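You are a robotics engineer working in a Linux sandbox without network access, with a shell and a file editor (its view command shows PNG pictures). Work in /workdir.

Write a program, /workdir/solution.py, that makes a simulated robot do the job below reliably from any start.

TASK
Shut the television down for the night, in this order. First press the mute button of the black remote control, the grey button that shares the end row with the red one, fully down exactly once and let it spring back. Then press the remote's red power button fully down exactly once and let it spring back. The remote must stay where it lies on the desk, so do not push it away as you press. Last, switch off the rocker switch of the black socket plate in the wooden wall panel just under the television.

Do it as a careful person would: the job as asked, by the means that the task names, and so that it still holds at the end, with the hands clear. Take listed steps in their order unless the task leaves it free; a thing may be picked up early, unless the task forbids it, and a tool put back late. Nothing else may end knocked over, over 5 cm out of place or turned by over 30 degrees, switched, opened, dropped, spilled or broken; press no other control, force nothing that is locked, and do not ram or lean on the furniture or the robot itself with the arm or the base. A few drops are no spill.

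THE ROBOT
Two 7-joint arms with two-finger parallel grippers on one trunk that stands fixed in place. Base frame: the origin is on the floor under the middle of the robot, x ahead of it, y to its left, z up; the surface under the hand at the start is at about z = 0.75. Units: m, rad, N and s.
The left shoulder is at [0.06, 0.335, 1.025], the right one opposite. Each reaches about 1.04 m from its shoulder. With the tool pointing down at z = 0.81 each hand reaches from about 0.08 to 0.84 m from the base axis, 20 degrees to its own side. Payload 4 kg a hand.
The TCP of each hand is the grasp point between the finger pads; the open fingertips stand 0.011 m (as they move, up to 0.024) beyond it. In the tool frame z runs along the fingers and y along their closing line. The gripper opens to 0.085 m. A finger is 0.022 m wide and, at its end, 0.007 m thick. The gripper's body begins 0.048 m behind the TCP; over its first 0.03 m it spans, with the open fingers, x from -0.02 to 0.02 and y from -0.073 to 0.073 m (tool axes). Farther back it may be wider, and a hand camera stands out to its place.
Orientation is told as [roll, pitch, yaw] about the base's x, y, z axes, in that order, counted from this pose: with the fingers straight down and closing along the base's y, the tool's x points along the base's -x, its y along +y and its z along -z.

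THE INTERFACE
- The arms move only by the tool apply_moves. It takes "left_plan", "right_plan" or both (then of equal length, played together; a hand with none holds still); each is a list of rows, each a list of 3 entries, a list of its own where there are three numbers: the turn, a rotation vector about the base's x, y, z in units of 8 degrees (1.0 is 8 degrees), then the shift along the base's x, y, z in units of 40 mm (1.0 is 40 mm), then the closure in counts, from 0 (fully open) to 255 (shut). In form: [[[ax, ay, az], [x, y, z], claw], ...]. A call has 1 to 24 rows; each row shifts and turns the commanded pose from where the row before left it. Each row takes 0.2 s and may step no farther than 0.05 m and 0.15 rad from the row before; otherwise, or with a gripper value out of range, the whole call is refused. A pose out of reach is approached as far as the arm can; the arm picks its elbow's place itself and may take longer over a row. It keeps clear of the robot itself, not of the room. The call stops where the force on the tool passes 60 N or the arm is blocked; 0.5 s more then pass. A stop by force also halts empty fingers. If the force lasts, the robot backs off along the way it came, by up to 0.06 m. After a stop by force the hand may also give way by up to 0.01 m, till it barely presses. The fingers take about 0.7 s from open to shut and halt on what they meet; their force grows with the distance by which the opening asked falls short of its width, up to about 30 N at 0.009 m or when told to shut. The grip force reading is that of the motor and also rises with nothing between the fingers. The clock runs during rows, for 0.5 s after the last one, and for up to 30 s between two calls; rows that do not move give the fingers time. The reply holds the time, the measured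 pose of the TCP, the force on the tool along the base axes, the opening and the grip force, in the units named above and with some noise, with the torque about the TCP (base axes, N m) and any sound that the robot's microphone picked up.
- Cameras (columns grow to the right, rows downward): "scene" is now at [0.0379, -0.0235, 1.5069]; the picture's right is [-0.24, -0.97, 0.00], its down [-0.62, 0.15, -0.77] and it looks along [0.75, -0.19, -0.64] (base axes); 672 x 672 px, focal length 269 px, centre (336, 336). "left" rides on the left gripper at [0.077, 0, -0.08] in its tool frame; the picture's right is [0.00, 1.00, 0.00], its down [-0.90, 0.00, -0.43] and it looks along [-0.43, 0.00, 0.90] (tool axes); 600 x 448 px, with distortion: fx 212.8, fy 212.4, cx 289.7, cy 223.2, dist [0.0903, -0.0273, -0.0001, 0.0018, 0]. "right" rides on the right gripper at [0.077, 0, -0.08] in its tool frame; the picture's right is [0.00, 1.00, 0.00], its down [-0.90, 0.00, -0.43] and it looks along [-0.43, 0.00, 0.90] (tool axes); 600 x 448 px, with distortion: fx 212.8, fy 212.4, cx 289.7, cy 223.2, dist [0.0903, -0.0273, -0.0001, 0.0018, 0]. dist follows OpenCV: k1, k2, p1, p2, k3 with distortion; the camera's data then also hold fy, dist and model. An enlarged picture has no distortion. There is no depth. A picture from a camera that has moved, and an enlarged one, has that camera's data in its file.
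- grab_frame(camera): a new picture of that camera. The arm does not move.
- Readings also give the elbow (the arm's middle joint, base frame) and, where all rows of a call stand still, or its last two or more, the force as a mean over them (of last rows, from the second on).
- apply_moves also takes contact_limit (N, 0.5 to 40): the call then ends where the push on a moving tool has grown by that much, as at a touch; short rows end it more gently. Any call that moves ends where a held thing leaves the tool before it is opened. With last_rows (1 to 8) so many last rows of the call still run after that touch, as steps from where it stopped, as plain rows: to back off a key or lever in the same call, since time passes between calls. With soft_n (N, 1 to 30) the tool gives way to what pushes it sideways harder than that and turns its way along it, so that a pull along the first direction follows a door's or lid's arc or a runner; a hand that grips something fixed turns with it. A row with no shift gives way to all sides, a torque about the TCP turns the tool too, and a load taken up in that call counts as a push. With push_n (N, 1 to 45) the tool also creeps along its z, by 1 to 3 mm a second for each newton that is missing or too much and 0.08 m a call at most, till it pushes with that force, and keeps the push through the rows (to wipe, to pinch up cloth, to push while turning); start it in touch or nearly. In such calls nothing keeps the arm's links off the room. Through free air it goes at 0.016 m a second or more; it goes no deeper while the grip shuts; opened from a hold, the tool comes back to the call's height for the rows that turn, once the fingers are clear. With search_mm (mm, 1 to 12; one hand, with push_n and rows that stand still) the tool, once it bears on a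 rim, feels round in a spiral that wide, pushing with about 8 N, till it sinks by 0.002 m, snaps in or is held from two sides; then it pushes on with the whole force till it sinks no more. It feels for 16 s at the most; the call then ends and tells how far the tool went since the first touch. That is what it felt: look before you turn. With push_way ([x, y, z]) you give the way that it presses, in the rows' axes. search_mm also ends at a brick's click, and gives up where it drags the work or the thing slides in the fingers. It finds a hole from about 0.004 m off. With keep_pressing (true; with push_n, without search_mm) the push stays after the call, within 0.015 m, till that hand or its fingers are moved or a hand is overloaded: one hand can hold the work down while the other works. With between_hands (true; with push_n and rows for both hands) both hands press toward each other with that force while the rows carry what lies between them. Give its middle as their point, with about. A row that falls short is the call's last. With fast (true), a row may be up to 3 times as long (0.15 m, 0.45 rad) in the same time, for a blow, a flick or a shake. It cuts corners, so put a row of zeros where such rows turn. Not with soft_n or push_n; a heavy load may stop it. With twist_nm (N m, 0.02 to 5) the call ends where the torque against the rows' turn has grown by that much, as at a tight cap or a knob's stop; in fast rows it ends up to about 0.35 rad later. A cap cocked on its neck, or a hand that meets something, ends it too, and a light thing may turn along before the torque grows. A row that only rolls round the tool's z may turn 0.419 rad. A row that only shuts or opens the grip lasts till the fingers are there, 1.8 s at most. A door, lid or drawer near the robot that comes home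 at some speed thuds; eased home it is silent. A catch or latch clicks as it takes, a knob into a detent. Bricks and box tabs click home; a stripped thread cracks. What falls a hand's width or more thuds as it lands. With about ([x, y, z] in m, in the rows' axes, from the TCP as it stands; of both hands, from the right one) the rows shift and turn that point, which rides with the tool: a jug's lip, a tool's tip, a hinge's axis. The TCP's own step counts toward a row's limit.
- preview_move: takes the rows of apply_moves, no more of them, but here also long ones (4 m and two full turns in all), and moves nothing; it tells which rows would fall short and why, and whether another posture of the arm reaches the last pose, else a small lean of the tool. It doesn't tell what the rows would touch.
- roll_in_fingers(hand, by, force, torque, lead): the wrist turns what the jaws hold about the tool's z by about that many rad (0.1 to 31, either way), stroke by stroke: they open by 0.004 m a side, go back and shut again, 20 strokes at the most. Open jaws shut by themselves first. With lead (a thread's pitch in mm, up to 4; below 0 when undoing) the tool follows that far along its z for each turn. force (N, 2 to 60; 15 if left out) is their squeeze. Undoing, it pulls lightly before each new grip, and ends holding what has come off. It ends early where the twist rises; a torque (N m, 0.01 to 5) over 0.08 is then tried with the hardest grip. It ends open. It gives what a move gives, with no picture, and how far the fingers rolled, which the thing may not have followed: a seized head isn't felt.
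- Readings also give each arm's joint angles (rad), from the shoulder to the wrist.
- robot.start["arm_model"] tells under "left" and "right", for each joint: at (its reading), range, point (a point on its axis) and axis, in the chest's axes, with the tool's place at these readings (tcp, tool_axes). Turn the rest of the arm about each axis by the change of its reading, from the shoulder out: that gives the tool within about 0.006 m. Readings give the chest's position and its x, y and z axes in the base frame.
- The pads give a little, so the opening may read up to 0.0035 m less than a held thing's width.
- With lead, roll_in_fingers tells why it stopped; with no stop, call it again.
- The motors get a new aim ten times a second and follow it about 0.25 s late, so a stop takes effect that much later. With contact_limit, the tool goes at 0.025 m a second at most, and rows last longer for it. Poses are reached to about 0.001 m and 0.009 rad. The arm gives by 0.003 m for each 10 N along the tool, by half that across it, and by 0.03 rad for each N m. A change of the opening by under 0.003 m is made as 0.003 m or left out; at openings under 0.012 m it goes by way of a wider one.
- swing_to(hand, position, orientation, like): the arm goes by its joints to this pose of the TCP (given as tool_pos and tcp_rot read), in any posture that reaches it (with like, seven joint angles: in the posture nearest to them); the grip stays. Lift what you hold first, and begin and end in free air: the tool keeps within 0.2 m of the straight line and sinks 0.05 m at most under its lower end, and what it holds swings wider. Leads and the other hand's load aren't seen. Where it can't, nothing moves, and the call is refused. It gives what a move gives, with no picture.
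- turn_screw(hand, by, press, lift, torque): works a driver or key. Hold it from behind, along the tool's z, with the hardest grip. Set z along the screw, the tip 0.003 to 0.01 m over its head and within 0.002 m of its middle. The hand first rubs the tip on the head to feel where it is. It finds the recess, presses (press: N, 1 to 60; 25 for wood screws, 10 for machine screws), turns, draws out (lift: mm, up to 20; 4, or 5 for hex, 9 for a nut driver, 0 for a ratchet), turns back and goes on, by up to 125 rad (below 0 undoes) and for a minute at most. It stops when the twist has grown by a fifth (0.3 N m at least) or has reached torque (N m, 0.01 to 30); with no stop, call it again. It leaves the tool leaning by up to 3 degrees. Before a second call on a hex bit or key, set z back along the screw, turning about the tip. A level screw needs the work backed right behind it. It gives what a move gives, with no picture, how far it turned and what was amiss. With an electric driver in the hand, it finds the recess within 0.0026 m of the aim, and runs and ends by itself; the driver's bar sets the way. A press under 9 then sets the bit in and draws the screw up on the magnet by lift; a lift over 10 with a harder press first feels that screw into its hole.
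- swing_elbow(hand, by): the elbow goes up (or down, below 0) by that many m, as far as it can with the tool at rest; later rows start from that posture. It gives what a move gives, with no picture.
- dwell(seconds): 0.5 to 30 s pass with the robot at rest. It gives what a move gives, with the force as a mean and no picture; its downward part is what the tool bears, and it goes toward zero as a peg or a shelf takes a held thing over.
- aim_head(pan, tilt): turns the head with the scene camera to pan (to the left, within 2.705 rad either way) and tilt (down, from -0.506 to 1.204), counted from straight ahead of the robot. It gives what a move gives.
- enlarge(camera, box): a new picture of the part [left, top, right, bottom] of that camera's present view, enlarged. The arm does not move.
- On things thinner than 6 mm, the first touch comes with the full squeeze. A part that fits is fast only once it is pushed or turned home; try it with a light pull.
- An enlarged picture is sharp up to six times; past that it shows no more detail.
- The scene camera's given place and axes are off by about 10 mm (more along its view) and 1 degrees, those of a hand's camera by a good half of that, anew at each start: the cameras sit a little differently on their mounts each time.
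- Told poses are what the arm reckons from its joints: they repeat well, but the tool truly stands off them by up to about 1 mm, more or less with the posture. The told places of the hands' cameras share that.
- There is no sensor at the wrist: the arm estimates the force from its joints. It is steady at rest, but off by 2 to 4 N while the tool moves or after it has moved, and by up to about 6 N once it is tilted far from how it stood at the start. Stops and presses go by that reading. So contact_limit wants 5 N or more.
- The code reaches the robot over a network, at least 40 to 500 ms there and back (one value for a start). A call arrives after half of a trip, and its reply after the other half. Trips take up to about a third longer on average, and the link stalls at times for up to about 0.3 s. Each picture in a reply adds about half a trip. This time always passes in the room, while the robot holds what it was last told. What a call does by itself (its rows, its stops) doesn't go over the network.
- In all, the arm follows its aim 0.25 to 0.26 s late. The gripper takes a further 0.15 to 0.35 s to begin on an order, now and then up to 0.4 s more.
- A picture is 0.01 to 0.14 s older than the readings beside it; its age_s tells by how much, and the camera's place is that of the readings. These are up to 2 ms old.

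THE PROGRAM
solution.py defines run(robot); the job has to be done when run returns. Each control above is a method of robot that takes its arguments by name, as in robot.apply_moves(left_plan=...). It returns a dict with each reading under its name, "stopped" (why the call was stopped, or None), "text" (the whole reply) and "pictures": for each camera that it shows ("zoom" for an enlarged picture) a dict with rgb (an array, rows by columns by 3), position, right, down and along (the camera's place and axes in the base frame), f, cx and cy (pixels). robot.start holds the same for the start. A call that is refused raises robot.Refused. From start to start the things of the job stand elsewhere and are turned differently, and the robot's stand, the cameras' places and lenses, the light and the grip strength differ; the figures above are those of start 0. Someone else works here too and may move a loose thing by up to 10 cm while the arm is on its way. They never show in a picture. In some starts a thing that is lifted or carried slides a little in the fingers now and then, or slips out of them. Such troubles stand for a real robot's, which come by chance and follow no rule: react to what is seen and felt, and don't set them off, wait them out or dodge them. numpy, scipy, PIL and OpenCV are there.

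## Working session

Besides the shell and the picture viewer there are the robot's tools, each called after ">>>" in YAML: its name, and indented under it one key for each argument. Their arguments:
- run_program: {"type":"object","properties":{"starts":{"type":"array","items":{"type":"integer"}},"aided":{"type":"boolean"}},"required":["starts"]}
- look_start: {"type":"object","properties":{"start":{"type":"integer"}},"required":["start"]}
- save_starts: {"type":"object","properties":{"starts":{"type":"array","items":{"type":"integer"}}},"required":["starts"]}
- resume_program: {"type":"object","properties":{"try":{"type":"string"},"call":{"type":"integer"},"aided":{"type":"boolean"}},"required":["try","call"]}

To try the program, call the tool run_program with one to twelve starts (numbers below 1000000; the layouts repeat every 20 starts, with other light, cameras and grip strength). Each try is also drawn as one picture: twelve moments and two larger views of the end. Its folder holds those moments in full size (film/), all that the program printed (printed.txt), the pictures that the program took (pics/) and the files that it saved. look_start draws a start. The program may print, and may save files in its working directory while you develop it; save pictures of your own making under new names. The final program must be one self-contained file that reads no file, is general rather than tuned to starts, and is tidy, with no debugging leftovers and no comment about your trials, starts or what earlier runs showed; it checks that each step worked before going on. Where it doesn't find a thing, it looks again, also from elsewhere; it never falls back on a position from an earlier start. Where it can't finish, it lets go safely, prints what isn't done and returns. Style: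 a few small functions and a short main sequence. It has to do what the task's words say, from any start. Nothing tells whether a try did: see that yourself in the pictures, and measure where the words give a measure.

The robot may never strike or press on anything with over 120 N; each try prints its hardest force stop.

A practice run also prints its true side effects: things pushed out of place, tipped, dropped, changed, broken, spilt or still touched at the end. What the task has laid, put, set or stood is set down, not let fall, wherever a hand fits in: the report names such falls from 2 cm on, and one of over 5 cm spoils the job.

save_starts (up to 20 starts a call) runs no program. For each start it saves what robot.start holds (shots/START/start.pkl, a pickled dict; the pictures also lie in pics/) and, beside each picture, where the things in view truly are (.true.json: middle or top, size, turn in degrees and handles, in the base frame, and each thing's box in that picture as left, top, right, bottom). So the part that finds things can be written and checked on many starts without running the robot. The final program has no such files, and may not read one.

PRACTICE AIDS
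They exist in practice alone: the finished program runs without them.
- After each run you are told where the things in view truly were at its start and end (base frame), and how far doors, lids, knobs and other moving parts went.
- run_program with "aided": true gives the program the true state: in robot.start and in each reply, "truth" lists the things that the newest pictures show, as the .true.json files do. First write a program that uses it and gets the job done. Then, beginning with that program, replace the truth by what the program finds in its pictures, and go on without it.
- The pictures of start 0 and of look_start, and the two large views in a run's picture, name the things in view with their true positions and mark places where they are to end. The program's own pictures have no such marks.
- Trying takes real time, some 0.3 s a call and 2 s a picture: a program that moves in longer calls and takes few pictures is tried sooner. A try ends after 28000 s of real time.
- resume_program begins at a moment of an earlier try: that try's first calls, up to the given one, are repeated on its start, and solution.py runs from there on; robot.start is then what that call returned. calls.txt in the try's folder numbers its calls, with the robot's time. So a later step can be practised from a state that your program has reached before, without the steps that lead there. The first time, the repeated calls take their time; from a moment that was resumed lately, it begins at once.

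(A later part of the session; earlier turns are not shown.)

>>> run_program:
  starts: [100,101,103,104,105,106,107,108,109,110]

```text
start 100: the program ran to its end; ended at 100 s after 74 calls; force stops 0; side effects: none; picture: runs/030_start100/film.png
truly, at the start (base frame, m): remote mute button middle [0.675, -0.032, 0.769], slid to -0.0 (shut 0.0, open 0.002); remote power button middle [0.651, -0.039, 0.769], slid to -0.0 (shut 0.0, open 0.002); spare socket switch middle [0.941, -0.153, 0.814], turned to 14.0 degrees (shut 0.0, open 14.0); television remote middle [0.68, -0.097, 0.759], turned 16.0 degrees; spray trigger middle [0.637, 0.32, 0.917], turned to -0.0 degrees (shut 0.0, open 20.0); spray bottle middle [0.615, 0.314, 0.853], turned -165.0 degrees; teaspoon middle [0.455, -0.35, 0.757], turned 98.0 degrees; teaspoon middle [0.5, -0.345, 0.757], turned 94.0 degrees; mug middle [0.6, -0.285, 0.792], turned -140.0 degrees; mug middle [0.56, -0.145, 0.792], turned -125.0 degrees; coaster middle [0.33, -0.32, 0.753], turned -78.0 degrees; remote number one button middle [0.656, -0.055, 0.769], slid to -0.0 (shut 0.0, open 0.002); remote number two button middle [0.668, -0.052, 0.769], slid to -0.0 (shut 0.0, open 0.002); remote number three button middle [0.68, -0.049, 0.769], slid to -0.0 (shut 0.0, open 0.002); remote number four button middle [0.659, -0.069, 0.769], slid to -0.0 (shut 0.0, open 0.002); remote number five button middle [0.671, -0.065, 0.769], slid to -0.0 (shut 0.0, open 0.002)
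truly, at the end (base frame, m): remote power button middle [0.65, -0.04, 0.769], slid to -0.0 (shut 0.0, open 0.002); spare socket switch middle [0.941, -0.153, 0.814], turned to -0.0 degrees (shut 0.0, open 14.0); television remote middle [0.68, -0.097, 0.759], turned 17.0 degrees; spray trigger middle [0.637, 0.32, 0.917], turned to -0.0 degrees (shut 0.0, open 20.0); tea caddy lid middle [0.587, -0.515, 0.791], turned to -0.0 degrees (shut 0.0, open 100.0); used tea bag middle [0.445, -0.525, 0.759]; tea bag dish middle [0.445, -0.525, 0.758], turned -90.0 degrees; tea caddy middle [0.59, -0.515, 0.768], turned -90.0 degrees; kettle switch middle [0.778, 0.484, 0.947], turned to 0.0 degrees (shut 0.0, open 14.0); kettle lid middle [0.784, 0.585, 0.942], turned to -0.0 degrees (shut 0.0, open 80.0); teaspoon middle [0.455, -0.35, 0.757], turned 98.0 degrees; spray bottle middle [0.615, 0.314, 0.853], turned -165.0 degrees; red cloth middle [0.632, 0.419, 0.761], its own corners [[0.575, 0.364, 0.756], [0.559, 0.376, 0.757], [0.694, 0.379, 0.759], [0.708, 0.386, 0.756]], 43% lying open; teaspoon middle [0.5, -0.345, 0.757], turned 94.0 degrees; lid middle [0.83, -0.43, 0.96], turned -110.0 degrees; coaster middle [0.33, -0.32, 0.753], turned -78.0 degrees
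truly, parts that move: remote mute button slides from 0 (shut) to 2 (open) mm: -0 at the start, -0 to 2 on the way, -0 at the end; remote power button slides from 0 (shut) to 2 (open) mm: -0 at the start, -0 to 2 on the way, -0 at the end; spare socket switch turns from 0 (shut) to 14 (open) degrees: 14 at the start, -0 to 14 on the way, -0 at the end; spray trigger turns from 0 (shut) to 20 (open) degrees: -0 at the start, -0 to -0 on the way, -0 at the end; remote number one button slides from 0 (shut) to 2 (open) mm: -0 at the start, -0 to -0 on the way, -0 at the end; remote number two button slides from 0 (shut) to 2 (open) mm: -0 at the start, -0 to -0 on the way, -0 at the end; remote number three button slides from 0 (shut) to 2 (open) mm: -0 at the start, -0 to -0 on the way, -0 at the end; remote number four button slides from 0 (shut) to 2 (open) mm: -0 at the start, -0 to -0 on the way, -0 at the end
mute button pressed
power button pressed
socket switched off

start 101: the program ran to its end; ended at 93 s after 70 calls; force stops 0; side effects: none; picture: runs/030_start101/film.png
truly, at the start (base frame, m): remote mute button middle [0.369, 0.069, 0.769], slid to -0.0 (shut 0.0, open 0.002); remote power button middle [0.366, 0.044, 0.769], slid to -0.0 (shut 0.0, open 0.002); spare socket switch middle [0.941, -0.203, 0.814], turned to 14.0 degrees (shut 0.0, open 14.0); television remote middle [0.431, 0.049, 0.759], turned 83.0 degrees; spray bottle middle [0.615, 0.264, 0.853], turned -165.0 degrees; remote channel down button middle [0.465, 0.058, 0.769], slid to -0.0 (shut 0.0, open 0.002); remote channel up button middle [0.448, 0.06, 0.769], slid to -0.0 (shut 0.0, open 0.002); remote volume down button middle [0.462, 0.033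, 0.769], slid to -0.0 (shut 0.0, open 0.002); remote number nine button middle [0.414, 0.064, 0.769], slid to -0.0 (shut 0.0, open 0.002); remote number zero button middle [0.426, 0.05, 0.769], slid to -0.0 (shut 0.0, open 0.002); remote volume up button middle [0.445, 0.035, 0.769], slid to -0.0 (shut 0.0, open 0.002); remote number six button middle [0.4, 0.065, 0.769], slid to -0.0 (shut 0.0, open 0.002); remote number eight button middle [0.412, 0.051, 0.769], slid to -0.0 (shut 0.0, open 0.002); remote number five button middle [0.398, 0.053, 0.769], slid to -0.0 (shut 0.0, open 0.002); remote number three button middle [0.386, 0.067, 0.769], slid to -0.0 (shut 0.0, open 0.002); remote number seven button middle [0.411, 0.039, 0.769], slid to -0.0 (shut 0.0, open 0.002)
truly, at the end (base frame, m): spare socket switch middle [0.941, -0.203, 0.814], turned to -0.0 degrees (shut 0.0, open 14.0); television remote middle [0.431, 0.05, 0.759], turned 83.0 degrees; tea caddy lid middle [0.587, -0.565, 0.791], turned to -0.0 degrees (shut 0.0, open 100.0); used tea bag middle [0.445, -0.575, 0.759]; tea bag dish middle [0.445, -0.575, 0.758], turned -90.0 degrees; tea caddy middle [0.59, -0.565, 0.768], turned -90.0 degrees; teaspoon middle [0.455, -0.4, 0.757], turned 98.0 degrees; kettle lid middle [0.784, 0.535, 0.942], turned to -0.0 degrees (shut 0.0, open 80.0); kettle switch middle [0.778, 0.434, 0.947], turned to 0.0 degrees (shut 0.0, open 14.0); teaspoon middle [0.5, -0.395, 0.757], turned 94.0 degrees; mug middle [0.6, -0.335, 0.792], turned -140.0 degrees; coaster middle [0.33, -0.37, 0.753], turned -78.0 degrees; lid middle [0.83, -0.48, 0.96], turned -110.0 degrees; red cloth middle [0.632, 0.369, 0.761], its own corners [[0.575, 0.314, 0.756], [0.559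, 0.326, 0.757], [0.694, 0.329, 0.759], [0.708, 0.336, 0.756]], 43% lying open; spray bottle middle [0.615, 0.264, 0.853], turned -165.0 degrees; kettle middle [0.782, 0.508, 0.858], turned -93.0 degrees
truly, parts that move: remote mute button slides from 0 (shut) to 2 (open) mm: -0 at the start, -0 to 2 on the way, -0 at the end; remote power button slides from 0 (shut) to 2 (open) mm: -0 at the start, -0 to 2 on the way, -0 at the end; spare socket switch turns from 0 (shut) to 14 (open) degrees: 14 at the start, -0 to 14 on the way, -0 at the end; remote channel down button slides from 0 (shut) to 2 (open) mm: -0 at the start, -0 to -0 on the way, -0 at the end; remote channel up button slides from 0 (shut) to 2 (open) mm: -0 at the start, -0 to -0 on the way, -0 at the end; remote volume down button slides from 0 (shut) to 2 (open) mm: -0 at the start, -0 to -0 on the way, -0 at the end; remote number nine button slides from 0 (shut) to 2 (open) mm: -0 at the start, -0 to -0 on the way, -0 at the end; remote number zero button slides from 0 (shut) to 2 (open) mm: -0 at the start, -0 to -0 on the way, -0 at the end
mute button pressed
power button pressed
socket switched off

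start 103: the program ran to its end; ended at 126 s after 74 calls; force stops 0; side effects: none; picture: runs/030_start103/film.png
truly, at the start (base frame, m): remote mute button middle [0.542, -0.033, 0.769], slid to -0.0 (shut 0.0, open 0.002); remote power button middle [0.566, -0.027, 0.769], slid to -0.0 (shut 0.0, open 0.002); spare socket switch middle [0.941, -0.153, 0.814], turned to 14.0 degrees (shut 0.0, open 14.0); television remote middle [0.539, 0.032, 0.759], turned -166.0 degrees; mug middle [0.6, -0.285, 0.792], turned -140.0 degrees; spray trigger middle [0.636, 0.32, 0.917], turned to -0.0 degrees (shut 0.0, open 20.0); teaspoon middle [0.5, -0.345, 0.757], turned 94.0 degrees; mug middle [0.56, -0.145, 0.792], turned -125.0 degrees; teaspoon middle [0.455, -0.35, 0.757], turned 98.0 degrees; remote volume down button middle [0.543, 0.067, 0.769], slid to -0.0 (shut 0.0, open 0.002); remote channel down button middle [0.518, 0.061, 0.769], slid to -0.0 (shut 0.0, open 0.002); remote volume up button middle [0.547, 0.051, 0.769], slid to -0.0 (shut 0.0, open 0.002); remote channel up button middle [0.522, 0.045, 0.769], slid to -0.0 (shut 0.0, open 0.002); remote number zero button middle [0.54, 0.027, 0.769], slid to -0.0 (shut 0.0, open 0.002); lid middle [0.835, -0.32, 0.96], turned -80.0 degrees; sugar pot middle [0.725, -0.245, 0.771], turned -90.0 degrees
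truly, at the end (base frame, m): remote mute button middle [0.541, -0.034, 0.769], slid to -0.0 (shut 0.0, open 0.002); remote power button middle [0.565, -0.028, 0.769], slid to -0.0 (shut 0.0, open 0.002); spare socket switch middle [0.941, -0.153, 0.814], turned to -0.0 degrees (shut 0.0, open 14.0); television remote middle [0.538, 0.031, 0.759], turned -166.0 degrees; spray trigger middle [0.636, 0.32, 0.917], turned to -0.0 degrees (shut 0.0, open 20.0); tea caddy lid middle [0.587, -0.515, 0.791], turned to -0.0 degrees (shut 0.0, open 100.0); used tea bag middle [0.445, -0.525, 0.759]; tea bag dish middle [0.445, -0.525, 0.758], turned -90.0 degrees; tea caddy middle [0.59, -0.515, 0.768], turned -90.0 degrees; kettle switch middle [0.778, 0.484, 0.947], turned to 0.0 degrees (shut 0.0, open 14.0); kettle lid middle [0.784, 0.586, 0.942], turned to -0.0 degrees (shut 0.0, open 80.0); teaspoon middle [0.455, -0.35, 0.757], turned 98.0 degrees; spray bottle middle [0.615, 0.314, 0.853], turned -165.0 degrees; red cloth middle [0.632, 0.419, 0.761], its own corners [[0.575, 0.364, 0.756], [0.559, 0.376, 0.757], [0.694, 0.379, 0.759], [0.708, 0.386, 0.756]], 43% lying open; teaspoon middle [0.5, -0.345, 0.757], turned 94.0 degrees; lid middle [0.83, -0.43, 0.96], turned -110.0 degrees
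truly, parts that move: remote mute button slides from 0 (shut) to 2 (open) mm: -0 at the start, -0 to 2 on the way, -0 at the end; remote power button slides from 0 (shut) to 2 (open) mm: -0 at the start, -0 to 2 on the way, -0 at the end; spare socket switch turns from 0 (shut) to 14 (open) degrees: 14 at the start, -0 to 14 on the way, -0 at the end; spray trigger turns from 0 (shut) to 20 (open) degrees: -0 at the start, -0 to -0 on the way, -0 at the end; remote volume down button slides from 0 (shut) to 2 (open) mm: -0 at the start, -0 to -0 on the way, -0 at the end; remote channel down button slides from 0 (shut) to 2 (open) mm: -0 at the start, -0 to -0 on the way, -0 at the end; remote volume up button slides from 0 (shut) to 2 (open) mm: -0 at the start, -0 to -0 on the way, -0 at the end; remote channel up button slides from 0 (shut) to 2 (open) mm: -0 at the start, -0 to -0 on the way, -0 at the end
mute button pressed
power button pressed
socket switched off

start 104: the program ran to its end; ended at 93 s after 74 calls; force stops 0; side effects: none; picture: runs/030_start104/film.png
truly, at the start (base frame, m): remote mute button middle [0.48, 0.031, 0.769], slid to -0.0 (shut 0.0, open 0.002); remote power button middle [0.465, 0.051, 0.769], slid to -0.0 (shut 0.0, open 0.002); spare socket switch middle [0.941, -0.203, 0.814], turned to 14.0 degrees (shut 0.0, open 14.0); television remote middle [0.423, 0.001, 0.759], turned -51.0 degrees; spray trigger middle [0.637, 0.27, 0.917], turned to -0.0 degrees (shut 0.0, open 20.0); mug middle [0.6, -0.335, 0.792], turned -140.0 degrees; remote number one button middle [0.451, 0.04, 0.769], slid to -0.0 (shut 0.0, open 0.002); remote number two button middle [0.459, 0.031, 0.769], slid to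 -0.0 (shut 0.0, open 0.002); remote number three button middle [0.467, 0.021, 0.769], slid to -0.0 (shut 0.0, open 0.002); remote number four button middle [0.441, 0.032, 0.769], slid to -0.0 (shut 0.0, open 0.002); teaspoon middle [0.5, -0.395, 0.757], turned 94.0 degrees; remote number five button middle [0.448, 0.022, 0.769], slid to -0.0 (shut 0.0, open 0.002); remote number six button middle [0.456, 0.012, 0.769], slid to -0.0 (shut 0.0, open 0.002); spray bottle middle [0.615, 0.264, 0.853], turned -165.0 degrees; remote number seven button middle [0.43, 0.023, 0.769], slid to -0.0 (shut 0.0, open 0.002); remote number eight button middle [0.437, 0.013, 0.769], slid to -0.0 (shut 0.0, open 0.002)
truly, at the end (base frame, m): remote mute button middle [0.48, 0.032, 0.769], slid to -0.0 (shut 0.0, open 0.002); spare socket switch middle [0.941, -0.203, 0.814], turned to -0.0 degrees (shut 0.0, open 14.0); television remote middle [0.423, 0.002, 0.759], turned -51.0 degrees; tea caddy lid middle [0.587, -0.565, 0.791], turned to -0.0 degrees (shut 0.0, open 100.0); used tea bag middle [0.445, -0.575, 0.759]; tea bag dish middle [0.445, -0.575, 0.758], turned -90.0 degrees; tea caddy middle [0.59, -0.565, 0.768], turned -90.0 degrees; teaspoon middle [0.455, -0.4, 0.757], turned 98.0 degrees; kettle lid middle [0.784, 0.535, 0.942], turned to -0.0 degrees (shut 0.0, open 80.0); kettle switch middle [0.778, 0.434, 0.947], turned to 0.0 degrees (shut 0.0, open 14.0); teaspoon middle [0.5, -0.395, 0.757], turned 94.0 degrees; mug middle [0.6, -0.335, 0.792], turned -140.0 degrees; coaster middle [0.33, -0.37, 0.753], turned -78.0 degrees; red cloth middle [0.632, 0.369, 0.761], its own corners [[0.575, 0.314, 0.756], [0.559, 0.326, 0.757], [0.694, 0.329, 0.759], [0.708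, 0.336, 0.756]], 43% lying open; lid middle [0.83, -0.48, 0.96], turned -110.0 degrees; spray bottle middle [0.615, 0.264, 0.853], turned -165.0 degrees
truly, parts that move: remote mute button slides from 0 (shut) to 2 (open) mm: -0 at the start, -0 to 2 on the way, -0 at the end; remote power button slides from 0 (shut) to 2 (open) mm: -0 at the start, -0 to 2 on the way, -0 at the end; spare socket switch turns from 0 (shut) to 14 (open) degrees: 14 at the start, -0 to 14 on the way, -0 at the end; spray trigger turns from 0 (shut) to 20 (open) degrees: -0 at the start, -0 to -0 on the way, -0 at the end; remote number one button slides from 0 (shut) to 2 (open) mm: -0 at the start, -0 to -0 on the way, -0 at the end; remote number two button slides from 0 (shut) to 2 (open) mm: -0 at the start, -0 to -0 on the way, -0 at the end; remote number three button slides from 0 (shut) to 2 (open) mm: -0 at the start, -0 to -0 on the way, -0 at the end; remote number four button slides from 0 (shut) to 2 (open) mm: -0 at the start, -0 to -0 on the way, -0 at the end
mute button pressed
power button pressed
socket switched off

start 105: the program ran to its end; ended at 95 s after 73 calls; force stops 0; side effects: none; picture: runs/030_start105/film.png
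truly, at the start (base frame, m): remote mute button middle [0.396, 0.182, 0.769], slid to -0.0 (shut 0.0, open 0.002); remote power button middle [0.389, 0.206, 0.769], slid to -0.0 (shut 0.0, open 0.002); spare socket switch middle [0.941, -0.103, 0.814], turned to 14.0 degrees (shut 0.0, open 14.0); television remote middle [0.331, 0.177, 0.759], turned -74.0 degrees; spray bottle middle [0.615, 0.364, 0.853], turned -165.0 degrees; remote number one button middle [0.373, 0.201, 0.769], slid to -0.0 (shut 0.0, open 0.002); remote number two button middle [0.376, 0.189, 0.769], slid to -0.0 (shut 0.0, open 0.002); remote number four button middle [0.359, 0.197, 0.769], slid to -0.0 (shut 0.0, open 0.002); remote number three button middle [0.38, 0.177, 0.769], slid to -0.0 (shut 0.0, open 0.002); remote number five button middle [0.363, 0.185, 0.769], slid to -0.0 (shut 0.0, open 0.002); remote number seven button middle [0.346, 0.194, 0.769], slid to -0.0 (shut 0.0, open 0.002); remote number six button middle [0.366, 0.173, 0.769], slid to -0.0 (shut 0.0, open 0.002); remote number eight button middle [0.349, 0.182, 0.769], slid to -0.0 (shut 0.0, open 0.002); remote number nine button middle [0.353, 0.17, 0.769], slid to -0.0 (shut 0.0, open 0.002); remote number zero button middle [0.336, 0.178, 0.769], slid to -0.0 (shut 0.0, open 0.002); mug middle [0.56, -0.095, 0.792], turned -125.0 degrees
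truly, at the end (base frame, m): remote mute button middle [0.396, 0.182, 0.769], slid to -0.0 (shut 0.0, open 0.002); remote power button middle [0.389, 0.206, 0.769], slid to -0.0 (shut 0.0, open 0.002); spare socket switch middle [0.941, -0.103, 0.814], turned to -0.0 degrees (shut 0.0, open 14.0); television remote middle [0.331, 0.177, 0.759], turned -74.0 degrees; tea caddy lid middle [0.587, -0.465, 0.791], turned to -0.0 degrees (shut 0.0, open 100.0); used tea bag middle [0.445, -0.475, 0.759]; tea bag dish middle [0.445, -0.475, 0.758], turned -90.0 degrees; kettle switch middle [0.778, 0.534, 0.947], turned to 0.0 degrees (shut 0.0, open 14.0); tea caddy middle [0.59, -0.465, 0.768], turned -90.0 degrees; spray bottle middle [0.615, 0.364, 0.853], turned -165.0 degrees; red cloth middle [0.632, 0.469, 0.761], its own corners [[0.575, 0.414, 0.756], [0.559, 0.426, 0.757], [0.694, 0.429, 0.759], [0.708, 0.436, 0.756]], 43% lying open; kettle lid middle [0.784, 0.636, 0.942], turned to -0.0 degrees (shut 0.0, open 80.0); tray middle [0.66, 0.433, 0.759], turned -93.0 degrees; teaspoon middle [0.455, -0.3, 0.757], turned 98.0 degrees; teaspoon middle [0.5, -0.295, 0.757], turned 94.0 degrees; lid middle [0.83, -0.38, 0.96], turned -110.0 degrees
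truly, parts that move: remote mute button slides from 0 (shut) to 2 (open) mm: -0 at the start, -0 to 2 on the way, -0 at the end; remote power button slides from 0 (shut) to 2 (open) mm: -0 at the start, -0 to 2 on the way, -0 at the end; spare socket switch turns from 0 (shut) to 14 (open) degrees: 14 at the start, -0 to 14 on the way, -0 at the end; remote number one button slides from 0 (shut) to 2 (open) mm: -0 at the start, -0 to -0 on the way, -0 at the end; remote number two button slides from 0 (shut) to 2 (open) mm: -0 at the start, -0 to -0 on the way, -0 at the end; remote number four button slides from 0 (shut) to 2 (open) mm: -0 at the start, -0 to -0 on the way, -0 at the end; remote number three button slides from 0 (shut) to 2 (open) mm: -0 at the start, -0 to -0 on the way, -0 at the end; remote number five button slides from 0 (shut) to 2 (open) mm: -0 at the start, -0 to -0 on the way, -0 at the end
mute button pressed
power button pressed
socket switched off

start 106: the program ran to its end; ended at 94 s after 71 calls; force stops 0; side effects: none; picture: runs/030_start106/film.png
truly, at the start (base frame, m): spare socket switch middle [0.941, -0.103, 0.814], turned to 14.0 degrees (shut 0.0, open 14.0); television remote middle [0.325, 0.112, 0.759], turned 49.0 degrees; mug middle [0.56, -0.095, 0.792], turned -125.0 degrees; mug middle [0.6, -0.235, 0.792], turned -140.0 degrees; teaspoon middle [0.5, -0.295, 0.757], turned 94.0 degrees; teaspoon middle [0.455, -0.3, 0.757], turned 98.0 degrees; spray bottle middle [0.615, 0.364, 0.853], turned -165.0 degrees; sugar pot middle [0.725, -0.195, 0.771], turned -90.0 degrees; remote channel down button middle [0.359, 0.099, 0.769], slid to -0.0 (shut 0.0, open 0.002); remote channel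 up button middle [0.346, 0.11, 0.769], slid to -0.0 (shut 0.0, open 0.002); coaster middle [0.33, -0.27, 0.753], turned -78.0 degrees; remote number nine button middle [0.319, 0.133, 0.769], slid to -0.0 (shut 0.0, open 0.002); remote number zero button middle [0.322, 0.115, 0.769], slid to -0.0 (shut 0.0, open 0.002); remote number six button middle [0.309, 0.142, 0.769], slid to -0.0 (shut 0.0, open 0.002); remote volume down button middle [0.342, 0.08, 0.769], slid to -0.0 (shut 0.0, open 0.002); remote volume up button middle [0.329, 0.091, 0.769], slid to -0.0 (shut 0.0, open 0.002)
truly, at the end (base frame, m): remote mute button middle [0.284, 0.162, 0.769], slid to -0.0 (shut 0.0, open 0.002); remote power button middle [0.267, 0.143, 0.769], slid to -0.0 (shut 0.0, open 0.002); spare socket switch middle [0.941, -0.103, 0.814], turned to -0.0 degrees (shut 0.0, open 14.0); television remote middle [0.324, 0.112, 0.759], turned 50.0 degrees; tea caddy lid middle [0.587, -0.465, 0.791], turned to -0.0 degrees (shut 0.0, open 100.0); used tea bag middle [0.445, -0.475, 0.759]; tea bag dish middle [0.445, -0.475, 0.758], turned -90.0 degrees; kettle switch middle [0.778, 0.534, 0.947], turned to 0.0 degrees (shut 0.0, open 14.0); tea caddy middle [0.59, -0.465, 0.768], turned -90.0 degrees; spray bottle middle [0.615, 0.364, 0.853], turned -165.0 degrees; red cloth middle [0.632, 0.469, 0.761], its own corners [[0.575, 0.414, 0.756], [0.559, 0.426, 0.757], [0.694, 0.429, 0.759], [0.708, 0.436, 0.756]], 43% lying open; kettle lid middle [0.784, 0.635, 0.942], turned to -0.0 degrees (shut 0.0, open 80.0); tray middle [0.66, 0.433, 0.759], turned -93.0 degrees; teaspoon middle [0.455, -0.3, 0.757], turned 98.0 degrees; teaspoon middle [0.5, -0.295, 0.757], turned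 94.0 degrees; lid middle [0.83, -0.38, 0.96], turned -110.0 degrees
truly, parts that move: spare socket switch turns from 0 (shut) to 14 (open) degrees: 14 at the start, -0 to 14 on the way, -0 at the end; remote channel down button slides from 0 (shut) to 2 (open) mm: -0 at the start, -0 to -0 on the way, -0 at the end; remote channel up button slides from 0 (shut) to 2 (open) mm: -0 at the start, -0 to -0 on the way, -0 at the end; remote number nine button slides from 0 (shut) to 2 (open) mm: -0 at the start, -0 to -0 on the way, -0 at the end; remote number zero button slides from 0 (shut) to 2 (open) mm: -0 at the start, -0 to -0 on the way, -0 at the end; remote number six button slides from 0 (shut) to 2 (open) mm: -0 at the start, -0 to -0 on the way, -0 at the end; remote volume down button slides from 0 (shut) to 2 (open) mm: -0 at the start, -0 to -0 on the way, -0 at the end; remote volume up button slides from 0 (shut) to 2 (open) mm: -0 at the start, -0 to -0 on the way, -0 at the end
mute button pressed
power button pressed
socket switched off

start 107: the program ran to its end; ended at 107 s after 70 calls; force stops 0; side effects: none; picture: runs/030_start107/film.png
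truly, at the start (base frame, m): remote mute button middle [0.326, 0.009, 0.769], slid to -0.0 (shut 0.0, open 0.002); remote power button middle [0.301, 0.012, 0.769], slid to -0.0 (shut 0.0, open 0.002); spare socket switch middle [0.991, -0.153, 0.814], turned to 14.0 degrees (shut 0.0, open 14.0); television remote middle [0.307, -0.053, 0.759], turned -6.0 degrees; teaspoon middle [0.505, -0.35, 0.757], turned 98.0 degrees; teaspoon middle [0.55, -0.345, 0.757], turned 94.0 degrees; coaster middle [0.38, -0.32, 0.753], turned -78.0 degrees; spray bottle middle [0.665, 0.314, 0.853], turned -165.0 degrees; mug middle [0.65, -0.285, 0.792], turned -140.0 degrees; mug middle [0.61, -0.145, 0.792], turned -125.0 degrees; remote number three button middle [0.324, -0.008, 0.769], slid to -0.0 (shut 0.0, open 0.002); remote number two button middle [0.312, -0.006, 0.769], slid to -0.0 (shut 0.0, open 0.002); remote number six button middle [0.323, -0.021, 0.769], slid to -0.0 (shut 0.0, open 0.002); remote channel down button middle [0.316, -0.087, 0.769], slid to -0.0 (shut 0.0, open 0.002); remote number five button middle [0.31, -0.02, 0.769], slid to -0.0 (shut 0.0, open 0.002); remote number one button middle [0.299, -0.005, 0.769], slid to -0.0 (shut 0.0, open 0.002)
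truly, at the end (base frame, m): remote mute button middle [0.325, 0.01, 0.769], slid to -0.0 (shut 0.0, open 0.002); spare socket switch middle [0.991, -0.153, 0.814], turned to -0.0 degrees (shut 0.0, open 14.0); television remote middle [0.307, -0.052, 0.759], turned -6.0 degrees; used tea bag middle [0.495, -0.525, 0.759]; tea bag dish middle [0.495, -0.525, 0.758], turned -90.0 degrees; tea caddy lid middle [0.637, -0.515, 0.791], turned to -0.0 degrees (shut 0.0, open 100.0); tea caddy middle [0.64, -0.515, 0.768], turned -90.0 degrees; teaspoon middle [0.505, -0.35, 0.757], turned 98.0 degrees; teaspoon middle [0.55, -0.345, 0.757], turned 94.0 degrees; coaster middle [0.38, -0.32, 0.753], turned -78.0 degrees; kettle switch middle [0.828, 0.484, 0.947], turned to 0.0 degrees (shut 0.0, open 14.0); spray bottle middle [0.665, 0.314, 0.853], turned -165.0 degrees; red cloth middle [0.682, 0.419, 0.761], its own corners [[0.625, 0.364, 0.756], [0.609, 0.376, 0.757], [0.744, 0.379, 0.759], [0.758, 0.386, 0.756]], 43% lying open; kettle lid middle [0.834, 0.585, 0.942], turned to -0.0 degrees (shut 0.0, open 80.0); mug middle [0.65, -0.285, 0.792], turned -140.0 degrees; tray middle [0.71, 0.383, 0.759], turned -93.0 degrees
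truly, parts that move: remote mute button slides from 0 (shut) to 2 (open) mm: -0 at the start, -0 to 2 on the way, -0 at the end; remote power button slides from 0 (shut) to 2 (open) mm: -0 at the start, -0 to 2 on the way, -0 at the end; spare socket switch turns from 0 (shut) to 14 (open) degrees: 14 at the start, -0 to 14 on the way, -0 at the end; remote number three button slides from 0 (shut) to 2 (open) mm: -0 at the start, -0 to -0 on the way, -0 at the end; remote number two button slides from 0 (shut) to 2 (open) mm: -0 at the start, -0 to -0 on the way, -0 at the end; remote number six button slides from 0 (shut) to 2 (open) mm: -0 at the start, -0 to -0 on the way, -0 at the end; remote channel down button slides from 0 (shut) to 2 (open) mm: -0 at the start, -0 to -0 on the way, -0 at the end; remote number five button slides from 0 (shut) to 2 (open) mm: -0 at the start, -0 to -0 on the way, -0 at the end
mute button pressed
power button pressed
socket switched off

start 108: the program ran to its end; ended at 95 s after 71 calls; force stops 0; side effects: none; picture: runs/030_start108/film.png
truly, at the start (base frame, m): remote mute button middle [0.32, 0.112, 0.769], slid to -0.0 (shut 0.0, open 0.002); remote power button middle [0.307, 0.09, 0.769], slid to -0.0 (shut 0.0, open 0.002); spare socket switch middle [0.991, -0.153, 0.814], turned to 14.0 degrees (shut 0.0, open 14.0); television remote middle [0.369, 0.07, 0.759], turned 61.0 degrees; teaspoon middle [0.505, -0.35, 0.757], turned 98.0 degrees; spray bottle middle [0.665, 0.314, 0.853], turned -165.0 degrees; teaspoon middle [0.55, -0.345, 0.757], turned 94.0 degrees; coaster middle [0.38, -0.32, 0.753], turned -78.0 degrees; remote channel down button middle [0.404, 0.065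, 0.769], slid to -0.0 (shut 0.0, open 0.002); remote channel up button middle [0.389, 0.073, 0.769], slid to -0.0 (shut 0.0, open 0.002); mug middle [0.65, -0.285, 0.792], turned -140.0 degrees; remote number nine button middle [0.359, 0.09, 0.769], slid to -0.0 (shut 0.0, open 0.002); remote number six button middle [0.347, 0.097, 0.769], slid to -0.0 (shut 0.0, open 0.002); remote number zero button middle [0.365, 0.072, 0.769], slid to -0.0 (shut 0.0, open 0.002); mug middle [0.61, -0.145, 0.792], turned -125.0 degrees; remote volume down button middle [0.392, 0.043, 0.769], slid to -0.0 (shut 0.0, open 0.002)
truly, at the end (base frame, m): spare socket switch middle [0.991, -0.153, 0.814], turned to -0.0 degrees (shut 0.0, open 14.0); television remote middle [0.368, 0.07, 0.759], turned 61.0 degrees; used tea bag middle [0.495, -0.525, 0.759]; tea bag dish middle [0.495, -0.525, 0.758], turned -90.0 degrees; tea caddy lid middle [0.637, -0.515, 0.791], turned to -0.0 degrees (shut 0.0, open 100.0); tea caddy middle [0.64, -0.515, 0.768], turned -90.0 degrees; teaspoon middle [0.505, -0.35, 0.757], turned 98.0 degrees; teaspoon middle [0.55, -0.345, 0.757], turned 94.0 degrees; coaster middle [0.38, -0.32, 0.753], turned -78.0 degrees; kettle switch middle [0.828, 0.484, 0.947], turned to 0.0 degrees (shut 0.0, open 14.0); spray bottle middle [0.665, 0.314, 0.853], turned -165.0 degrees; red cloth middle [0.682, 0.419, 0.761], its own corners [[0.625, 0.364, 0.756], [0.609, 0.376, 0.757], [0.744, 0.379, 0.759], [0.758, 0.386, 0.756]], 43% lying open; kettle lid middle [0.834, 0.585, 0.942], turned to -0.0 degrees (shut 0.0, open 80.0); mug middle [0.65, -0.285, 0.792], turned -140.0 degrees; tray middle [0.71, 0.383, 0.759], turned -93.0 degrees; lid middle [0.88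, -0.43, 0.96], turned -110.0 degrees
truly, parts that move: remote mute button slides from 0 (shut) to 2 (open) mm: -0 at the start, -0 to 2 on the way, -0 at the end; remote power button slides from 0 (shut) to 2 (open) mm: -0 at the start, -0 to 2 on the way, -0 at the end; spare socket switch turns from 0 (shut) to 14 (open) degrees: 14 at the start, -0 to 14 on the way, -0 at the end; remote channel down button slides from 0 (shut) to 2 (open) mm: -0 at the start, -0 to -0 on the way, -0 at the end; remote channel up button slides from 0 (shut) to 2 (open) mm: -0 at the start, -0 to -0 on the way, -0 at the end; remote number nine button slides from 0 (shut) to 2 (open) mm: -0 at the start, -0 to -0 on the way, -0 at the end; remote number six button slides from 0 (shut) to 2 (open) mm: -0 at the start, -0 to -0 on the way, -0 at the end; remote number zero button slides from 0 (shut) to 2 (open) mm: -0 at the start, -0 to -0 on the way, -0 at the end
mute button pressed
power button pressed
socket switched off

start 109: the program ran to its end; ended at 104 s after 73 calls; force stops 0; side effects: none; picture: runs/030_start109/film.png
truly, at the start (base frame, m): remote mute button middle [0.637, 0.0, 0.769], slid to -0.0 (shut 0.0, open 0.002); remote power button middle [0.648, 0.022, 0.769], slid to -0.0 (shut 0.0, open 0.002); spare socket switch middle [0.991, -0.153, 0.814], turned to 14.0 degrees (shut 0.0, open 14.0); television remote middle [0.585, 0.039, 0.759], turned -116.0 degrees; remote volume down button middle [0.561, 0.065, 0.769], slid to -0.0 (shut 0.0, open 0.002); remote volume up button middle [0.576, 0.057, 0.769], slid to -0.0 (shut 0.0, open 0.002); remote channel down button middle [0.55, 0.042, 0.769], slid to -0.0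 (shut 0.0, open 0.002); remote channel up button middle [0.565, 0.035, 0.769], slid to -0.0 (shut 0.0, open 0.002); spray bottle middle [0.665, 0.314, 0.853], turned -165.0 degrees; remote number zero button middle [0.589, 0.037, 0.769], slid to -0.0 (shut 0.0, open 0.002); remote number seven button middle [0.607, 0.042, 0.769], slid to -0.0 (shut 0.0, open 0.002); teaspoon middle [0.505, -0.35, 0.757], turned 98.0 degrees; remote number eight button middle [0.602, 0.031, 0.769], slid to -0.0 (shut 0.0, open 0.002); mug middle [0.61, -0.145, 0.792], turned -125.0 degrees; teaspoon middle [0.55, -0.345, 0.757], turned 94.0 degrees; remote number four button middle [0.62, 0.036, 0.769], slid to -0.0 (shut 0.0, open 0.002)
truly, at the end (base frame, m): remote mute button middle [0.635, 0.001, 0.769], slid to -0.0 (shut 0.0, open 0.002); spare socket switch middle [0.991, -0.153, 0.814], turned to -0.0 degrees (shut 0.0, open 14.0); television remote middle [0.584, 0.04, 0.759], turned -116.0 degrees; used tea bag middle [0.495, -0.525, 0.759]; tea bag dish middle [0.495, -0.525, 0.758], turned -90.0 degrees; tea caddy lid middle [0.637, -0.515, 0.791], turned to -0.0 degrees (shut 0.0, open 100.0); tea caddy middle [0.64, -0.515, 0.768], turned -90.0 degrees; teaspoon middle [0.505, -0.35, 0.757], turned 98.0 degrees; teaspoon middle [0.55, -0.345, 0.757], turned 94.0 degrees; coaster middle [0.38, -0.32, 0.753], turned -78.0 degrees; kettle switch middle [0.828, 0.484, 0.947], turned to 0.0 degrees (shut 0.0, open 14.0); spray bottle middle [0.665, 0.314, 0.853], turned -165.0 degrees; red cloth middle [0.682, 0.419, 0.761], its own corners [[0.625, 0.364, 0.756], [0.609, 0.376, 0.757], [0.744, 0.379, 0.759], [0.758, 0.386, 0.756]], 43% lying open; kettle lid middle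 [0.834, 0.586, 0.942], turned to -0.0 degrees (shut 0.0, open 80.0); mug middle [0.65, -0.285, 0.792], turned -140.0 degrees; tray middle [0.71, 0.383, 0.759], turned -93.0 degrees
truly, parts that move: remote mute button slides from 0 (shut) to 2 (open) mm: -0 at the start, -0 to 2 on the way, -0 at the end; remote power button slides from 0 (shut) to 2 (open) mm: -0 at the start, -0 to 2 on the way, -0 at the end; spare socket switch turns from 0 (shut) to 14 (open) degrees: 14 at the start, -0 to 14 on the way, -0 at the end; remote volume down button slides from 0 (shut) to 2 (open) mm: -0 at the start, -0 to -0 on the way, -0 at the end; remote volume up button slides from 0 (shut) to 2 (open) mm: -0 at the start, -0 to -0 on the way, -0 at the end; remote channel down button slides from 0 (shut) to 2 (open) mm: -0 at the start, -0 to -0 on the way, -0 at the end; remote channel up button slides from 0 (shut) to 2 (open) mm: -0 at the start, -0 to -0 on the way, -0 at the end; remote number zero button slides from 0 (shut) to 2 (open) mm: -0 at the start, -0 to -0 on the way, -0 at the end
mute button pressed
power button pressed
socket switched off

start 110: the program ran to its end; ended at 122 s after 72 calls; force stops 0; side effects: none; picture: runs/030_start110/film.png
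truly, at the start (base frame, m): remote power button middle [0.346, -0.105, 0.769], slid to -0.0 (shut 0.0, open 0.002); spare socket switch middle [0.941, -0.103, 0.814], turned to 14.0 degrees (shut 0.0, open 14.0); television remote middle [0.36, -0.041, 0.759], turned 156.0 degrees; tea caddy lid middle [0.587, -0.465, 0.791], turned to -0.0 degrees (shut 0.0, open 100.0); tea caddy middle [0.59, -0.465, 0.768], turned -90.0 degrees; used tea bag middle [0.445, -0.475, 0.759]; tea bag dish middle [0.445, -0.475, 0.758], turned -90.0 degrees; teaspoon middle [0.5, -0.295, 0.757], turned 94.0 degrees; teaspoon middle [0.455, -0.3, 0.757], turned 98.0 degrees; mug middle [0.6, -0.235, 0.792], turned -140.0 degrees; mug middle [0.56, -0.095, 0.792], turned -125.0 degrees; spray trigger middle [0.637, 0.37, 0.917], turned to -0.0 degrees (shut 0.0, open 20.0); remote volume down button middle [0.385, -0.016, 0.769], slid to -0.0 (shut 0.0, open 0.002); remote channel down button middle [0.362, -0.006, 0.769], slid to -0.0 (shut 0.0, open 0.002); remote volume up button middle [0.378, -0.031, 0.769], slid to -0.0 (shut 0.0, open 0.002); instant coffee pot middle [0.725, -0.305, 0.771], turned -90.0 degrees
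truly, at the end (base frame, m): remote power button middle [0.346, -0.105, 0.769], slid to -0.0 (shut 0.0, open 0.002); spare socket switch middle [0.941, -0.103, 0.814], turned to -0.0 degrees (shut 0.0, open 14.0); television remote middle [0.36, -0.042, 0.759], turned 156.0 degrees; spray trigger middle [0.637, 0.37, 0.917], turned to -0.0 degrees (shut 0.0, open 20.0); tea caddy lid middle [0.587, -0.465, 0.791], turned to -0.0 degrees (shut 0.0, open 100.0); used tea bag middle [0.445, -0.475, 0.759]; tea bag dish middle [0.445, -0.475, 0.758], turned -90.0 degrees; kettle switch middle [0.778, 0.534, 0.947], turned to 0.0 degrees (shut 0.0, open 14.0); tea caddy middle [0.59, -0.465, 0.768], turned -90.0 degrees; spray bottle middle [0.615, 0.364, 0.853], turned -165.0 degrees; red cloth middle [0.632, 0.469, 0.761], its own corners [[0.575, 0.414, 0.756], [0.559, 0.426, 0.757], [0.694, 0.429, 0.759], [0.708, 0.436, 0.756]], 43% lying open; kettle lid middle [0.784, 0.635, 0.942], turned to -0.0 degrees (shut 0.0, open 80.0); tray middle [0.66, 0.433, 0.759], turned -93.0 degrees; teaspoon middle [0.455, -0.3, 0.757], turned 98.0 degrees; teaspoon middle [0.5, -0.295, 0.757], turned 94.0 degrees; lid middle [0.83, -0.38, 0.96], turned -110.0 degrees
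truly, parts that move: remote power button slides from 0 (shut) to 2 (open) mm: -0 at the start, -0 to 2 on the way, -0 at the end; spare socket switch turns from 0 (shut) to 14 (open) degrees: 14 at the start, -0 to 14 on the way, -0 at the end; tea caddy lid turns from 0 (shut) to 100 (open) degrees: -0 at the start, -0 to -0 on the way, -0 at the end; spray trigger turns from 0 (shut) to 20 (open) degrees: -0 at the start, -0 to -0 on the way, -0 at the end; remote volume down button slides from 0 (shut) to 2 (open) mm: -0 at the start, -0 to -0 on the way, -0 at the end; remote channel down button slides from 0 (shut) to 2 (open) mm: -0 at the start, -0 to -0 on the way, -0 at the end; remote volume up button slides from 0 (shut) to 2 (open) mm: -0 at the start, -0 to -0 on the way, -0 at the end; kettle switch turns from 0 (shut) to 14 (open) degrees: 0 at the start, 0 to 0 on the way, 0 at the end
mute button pressed
power button pressed
socket switched off
```

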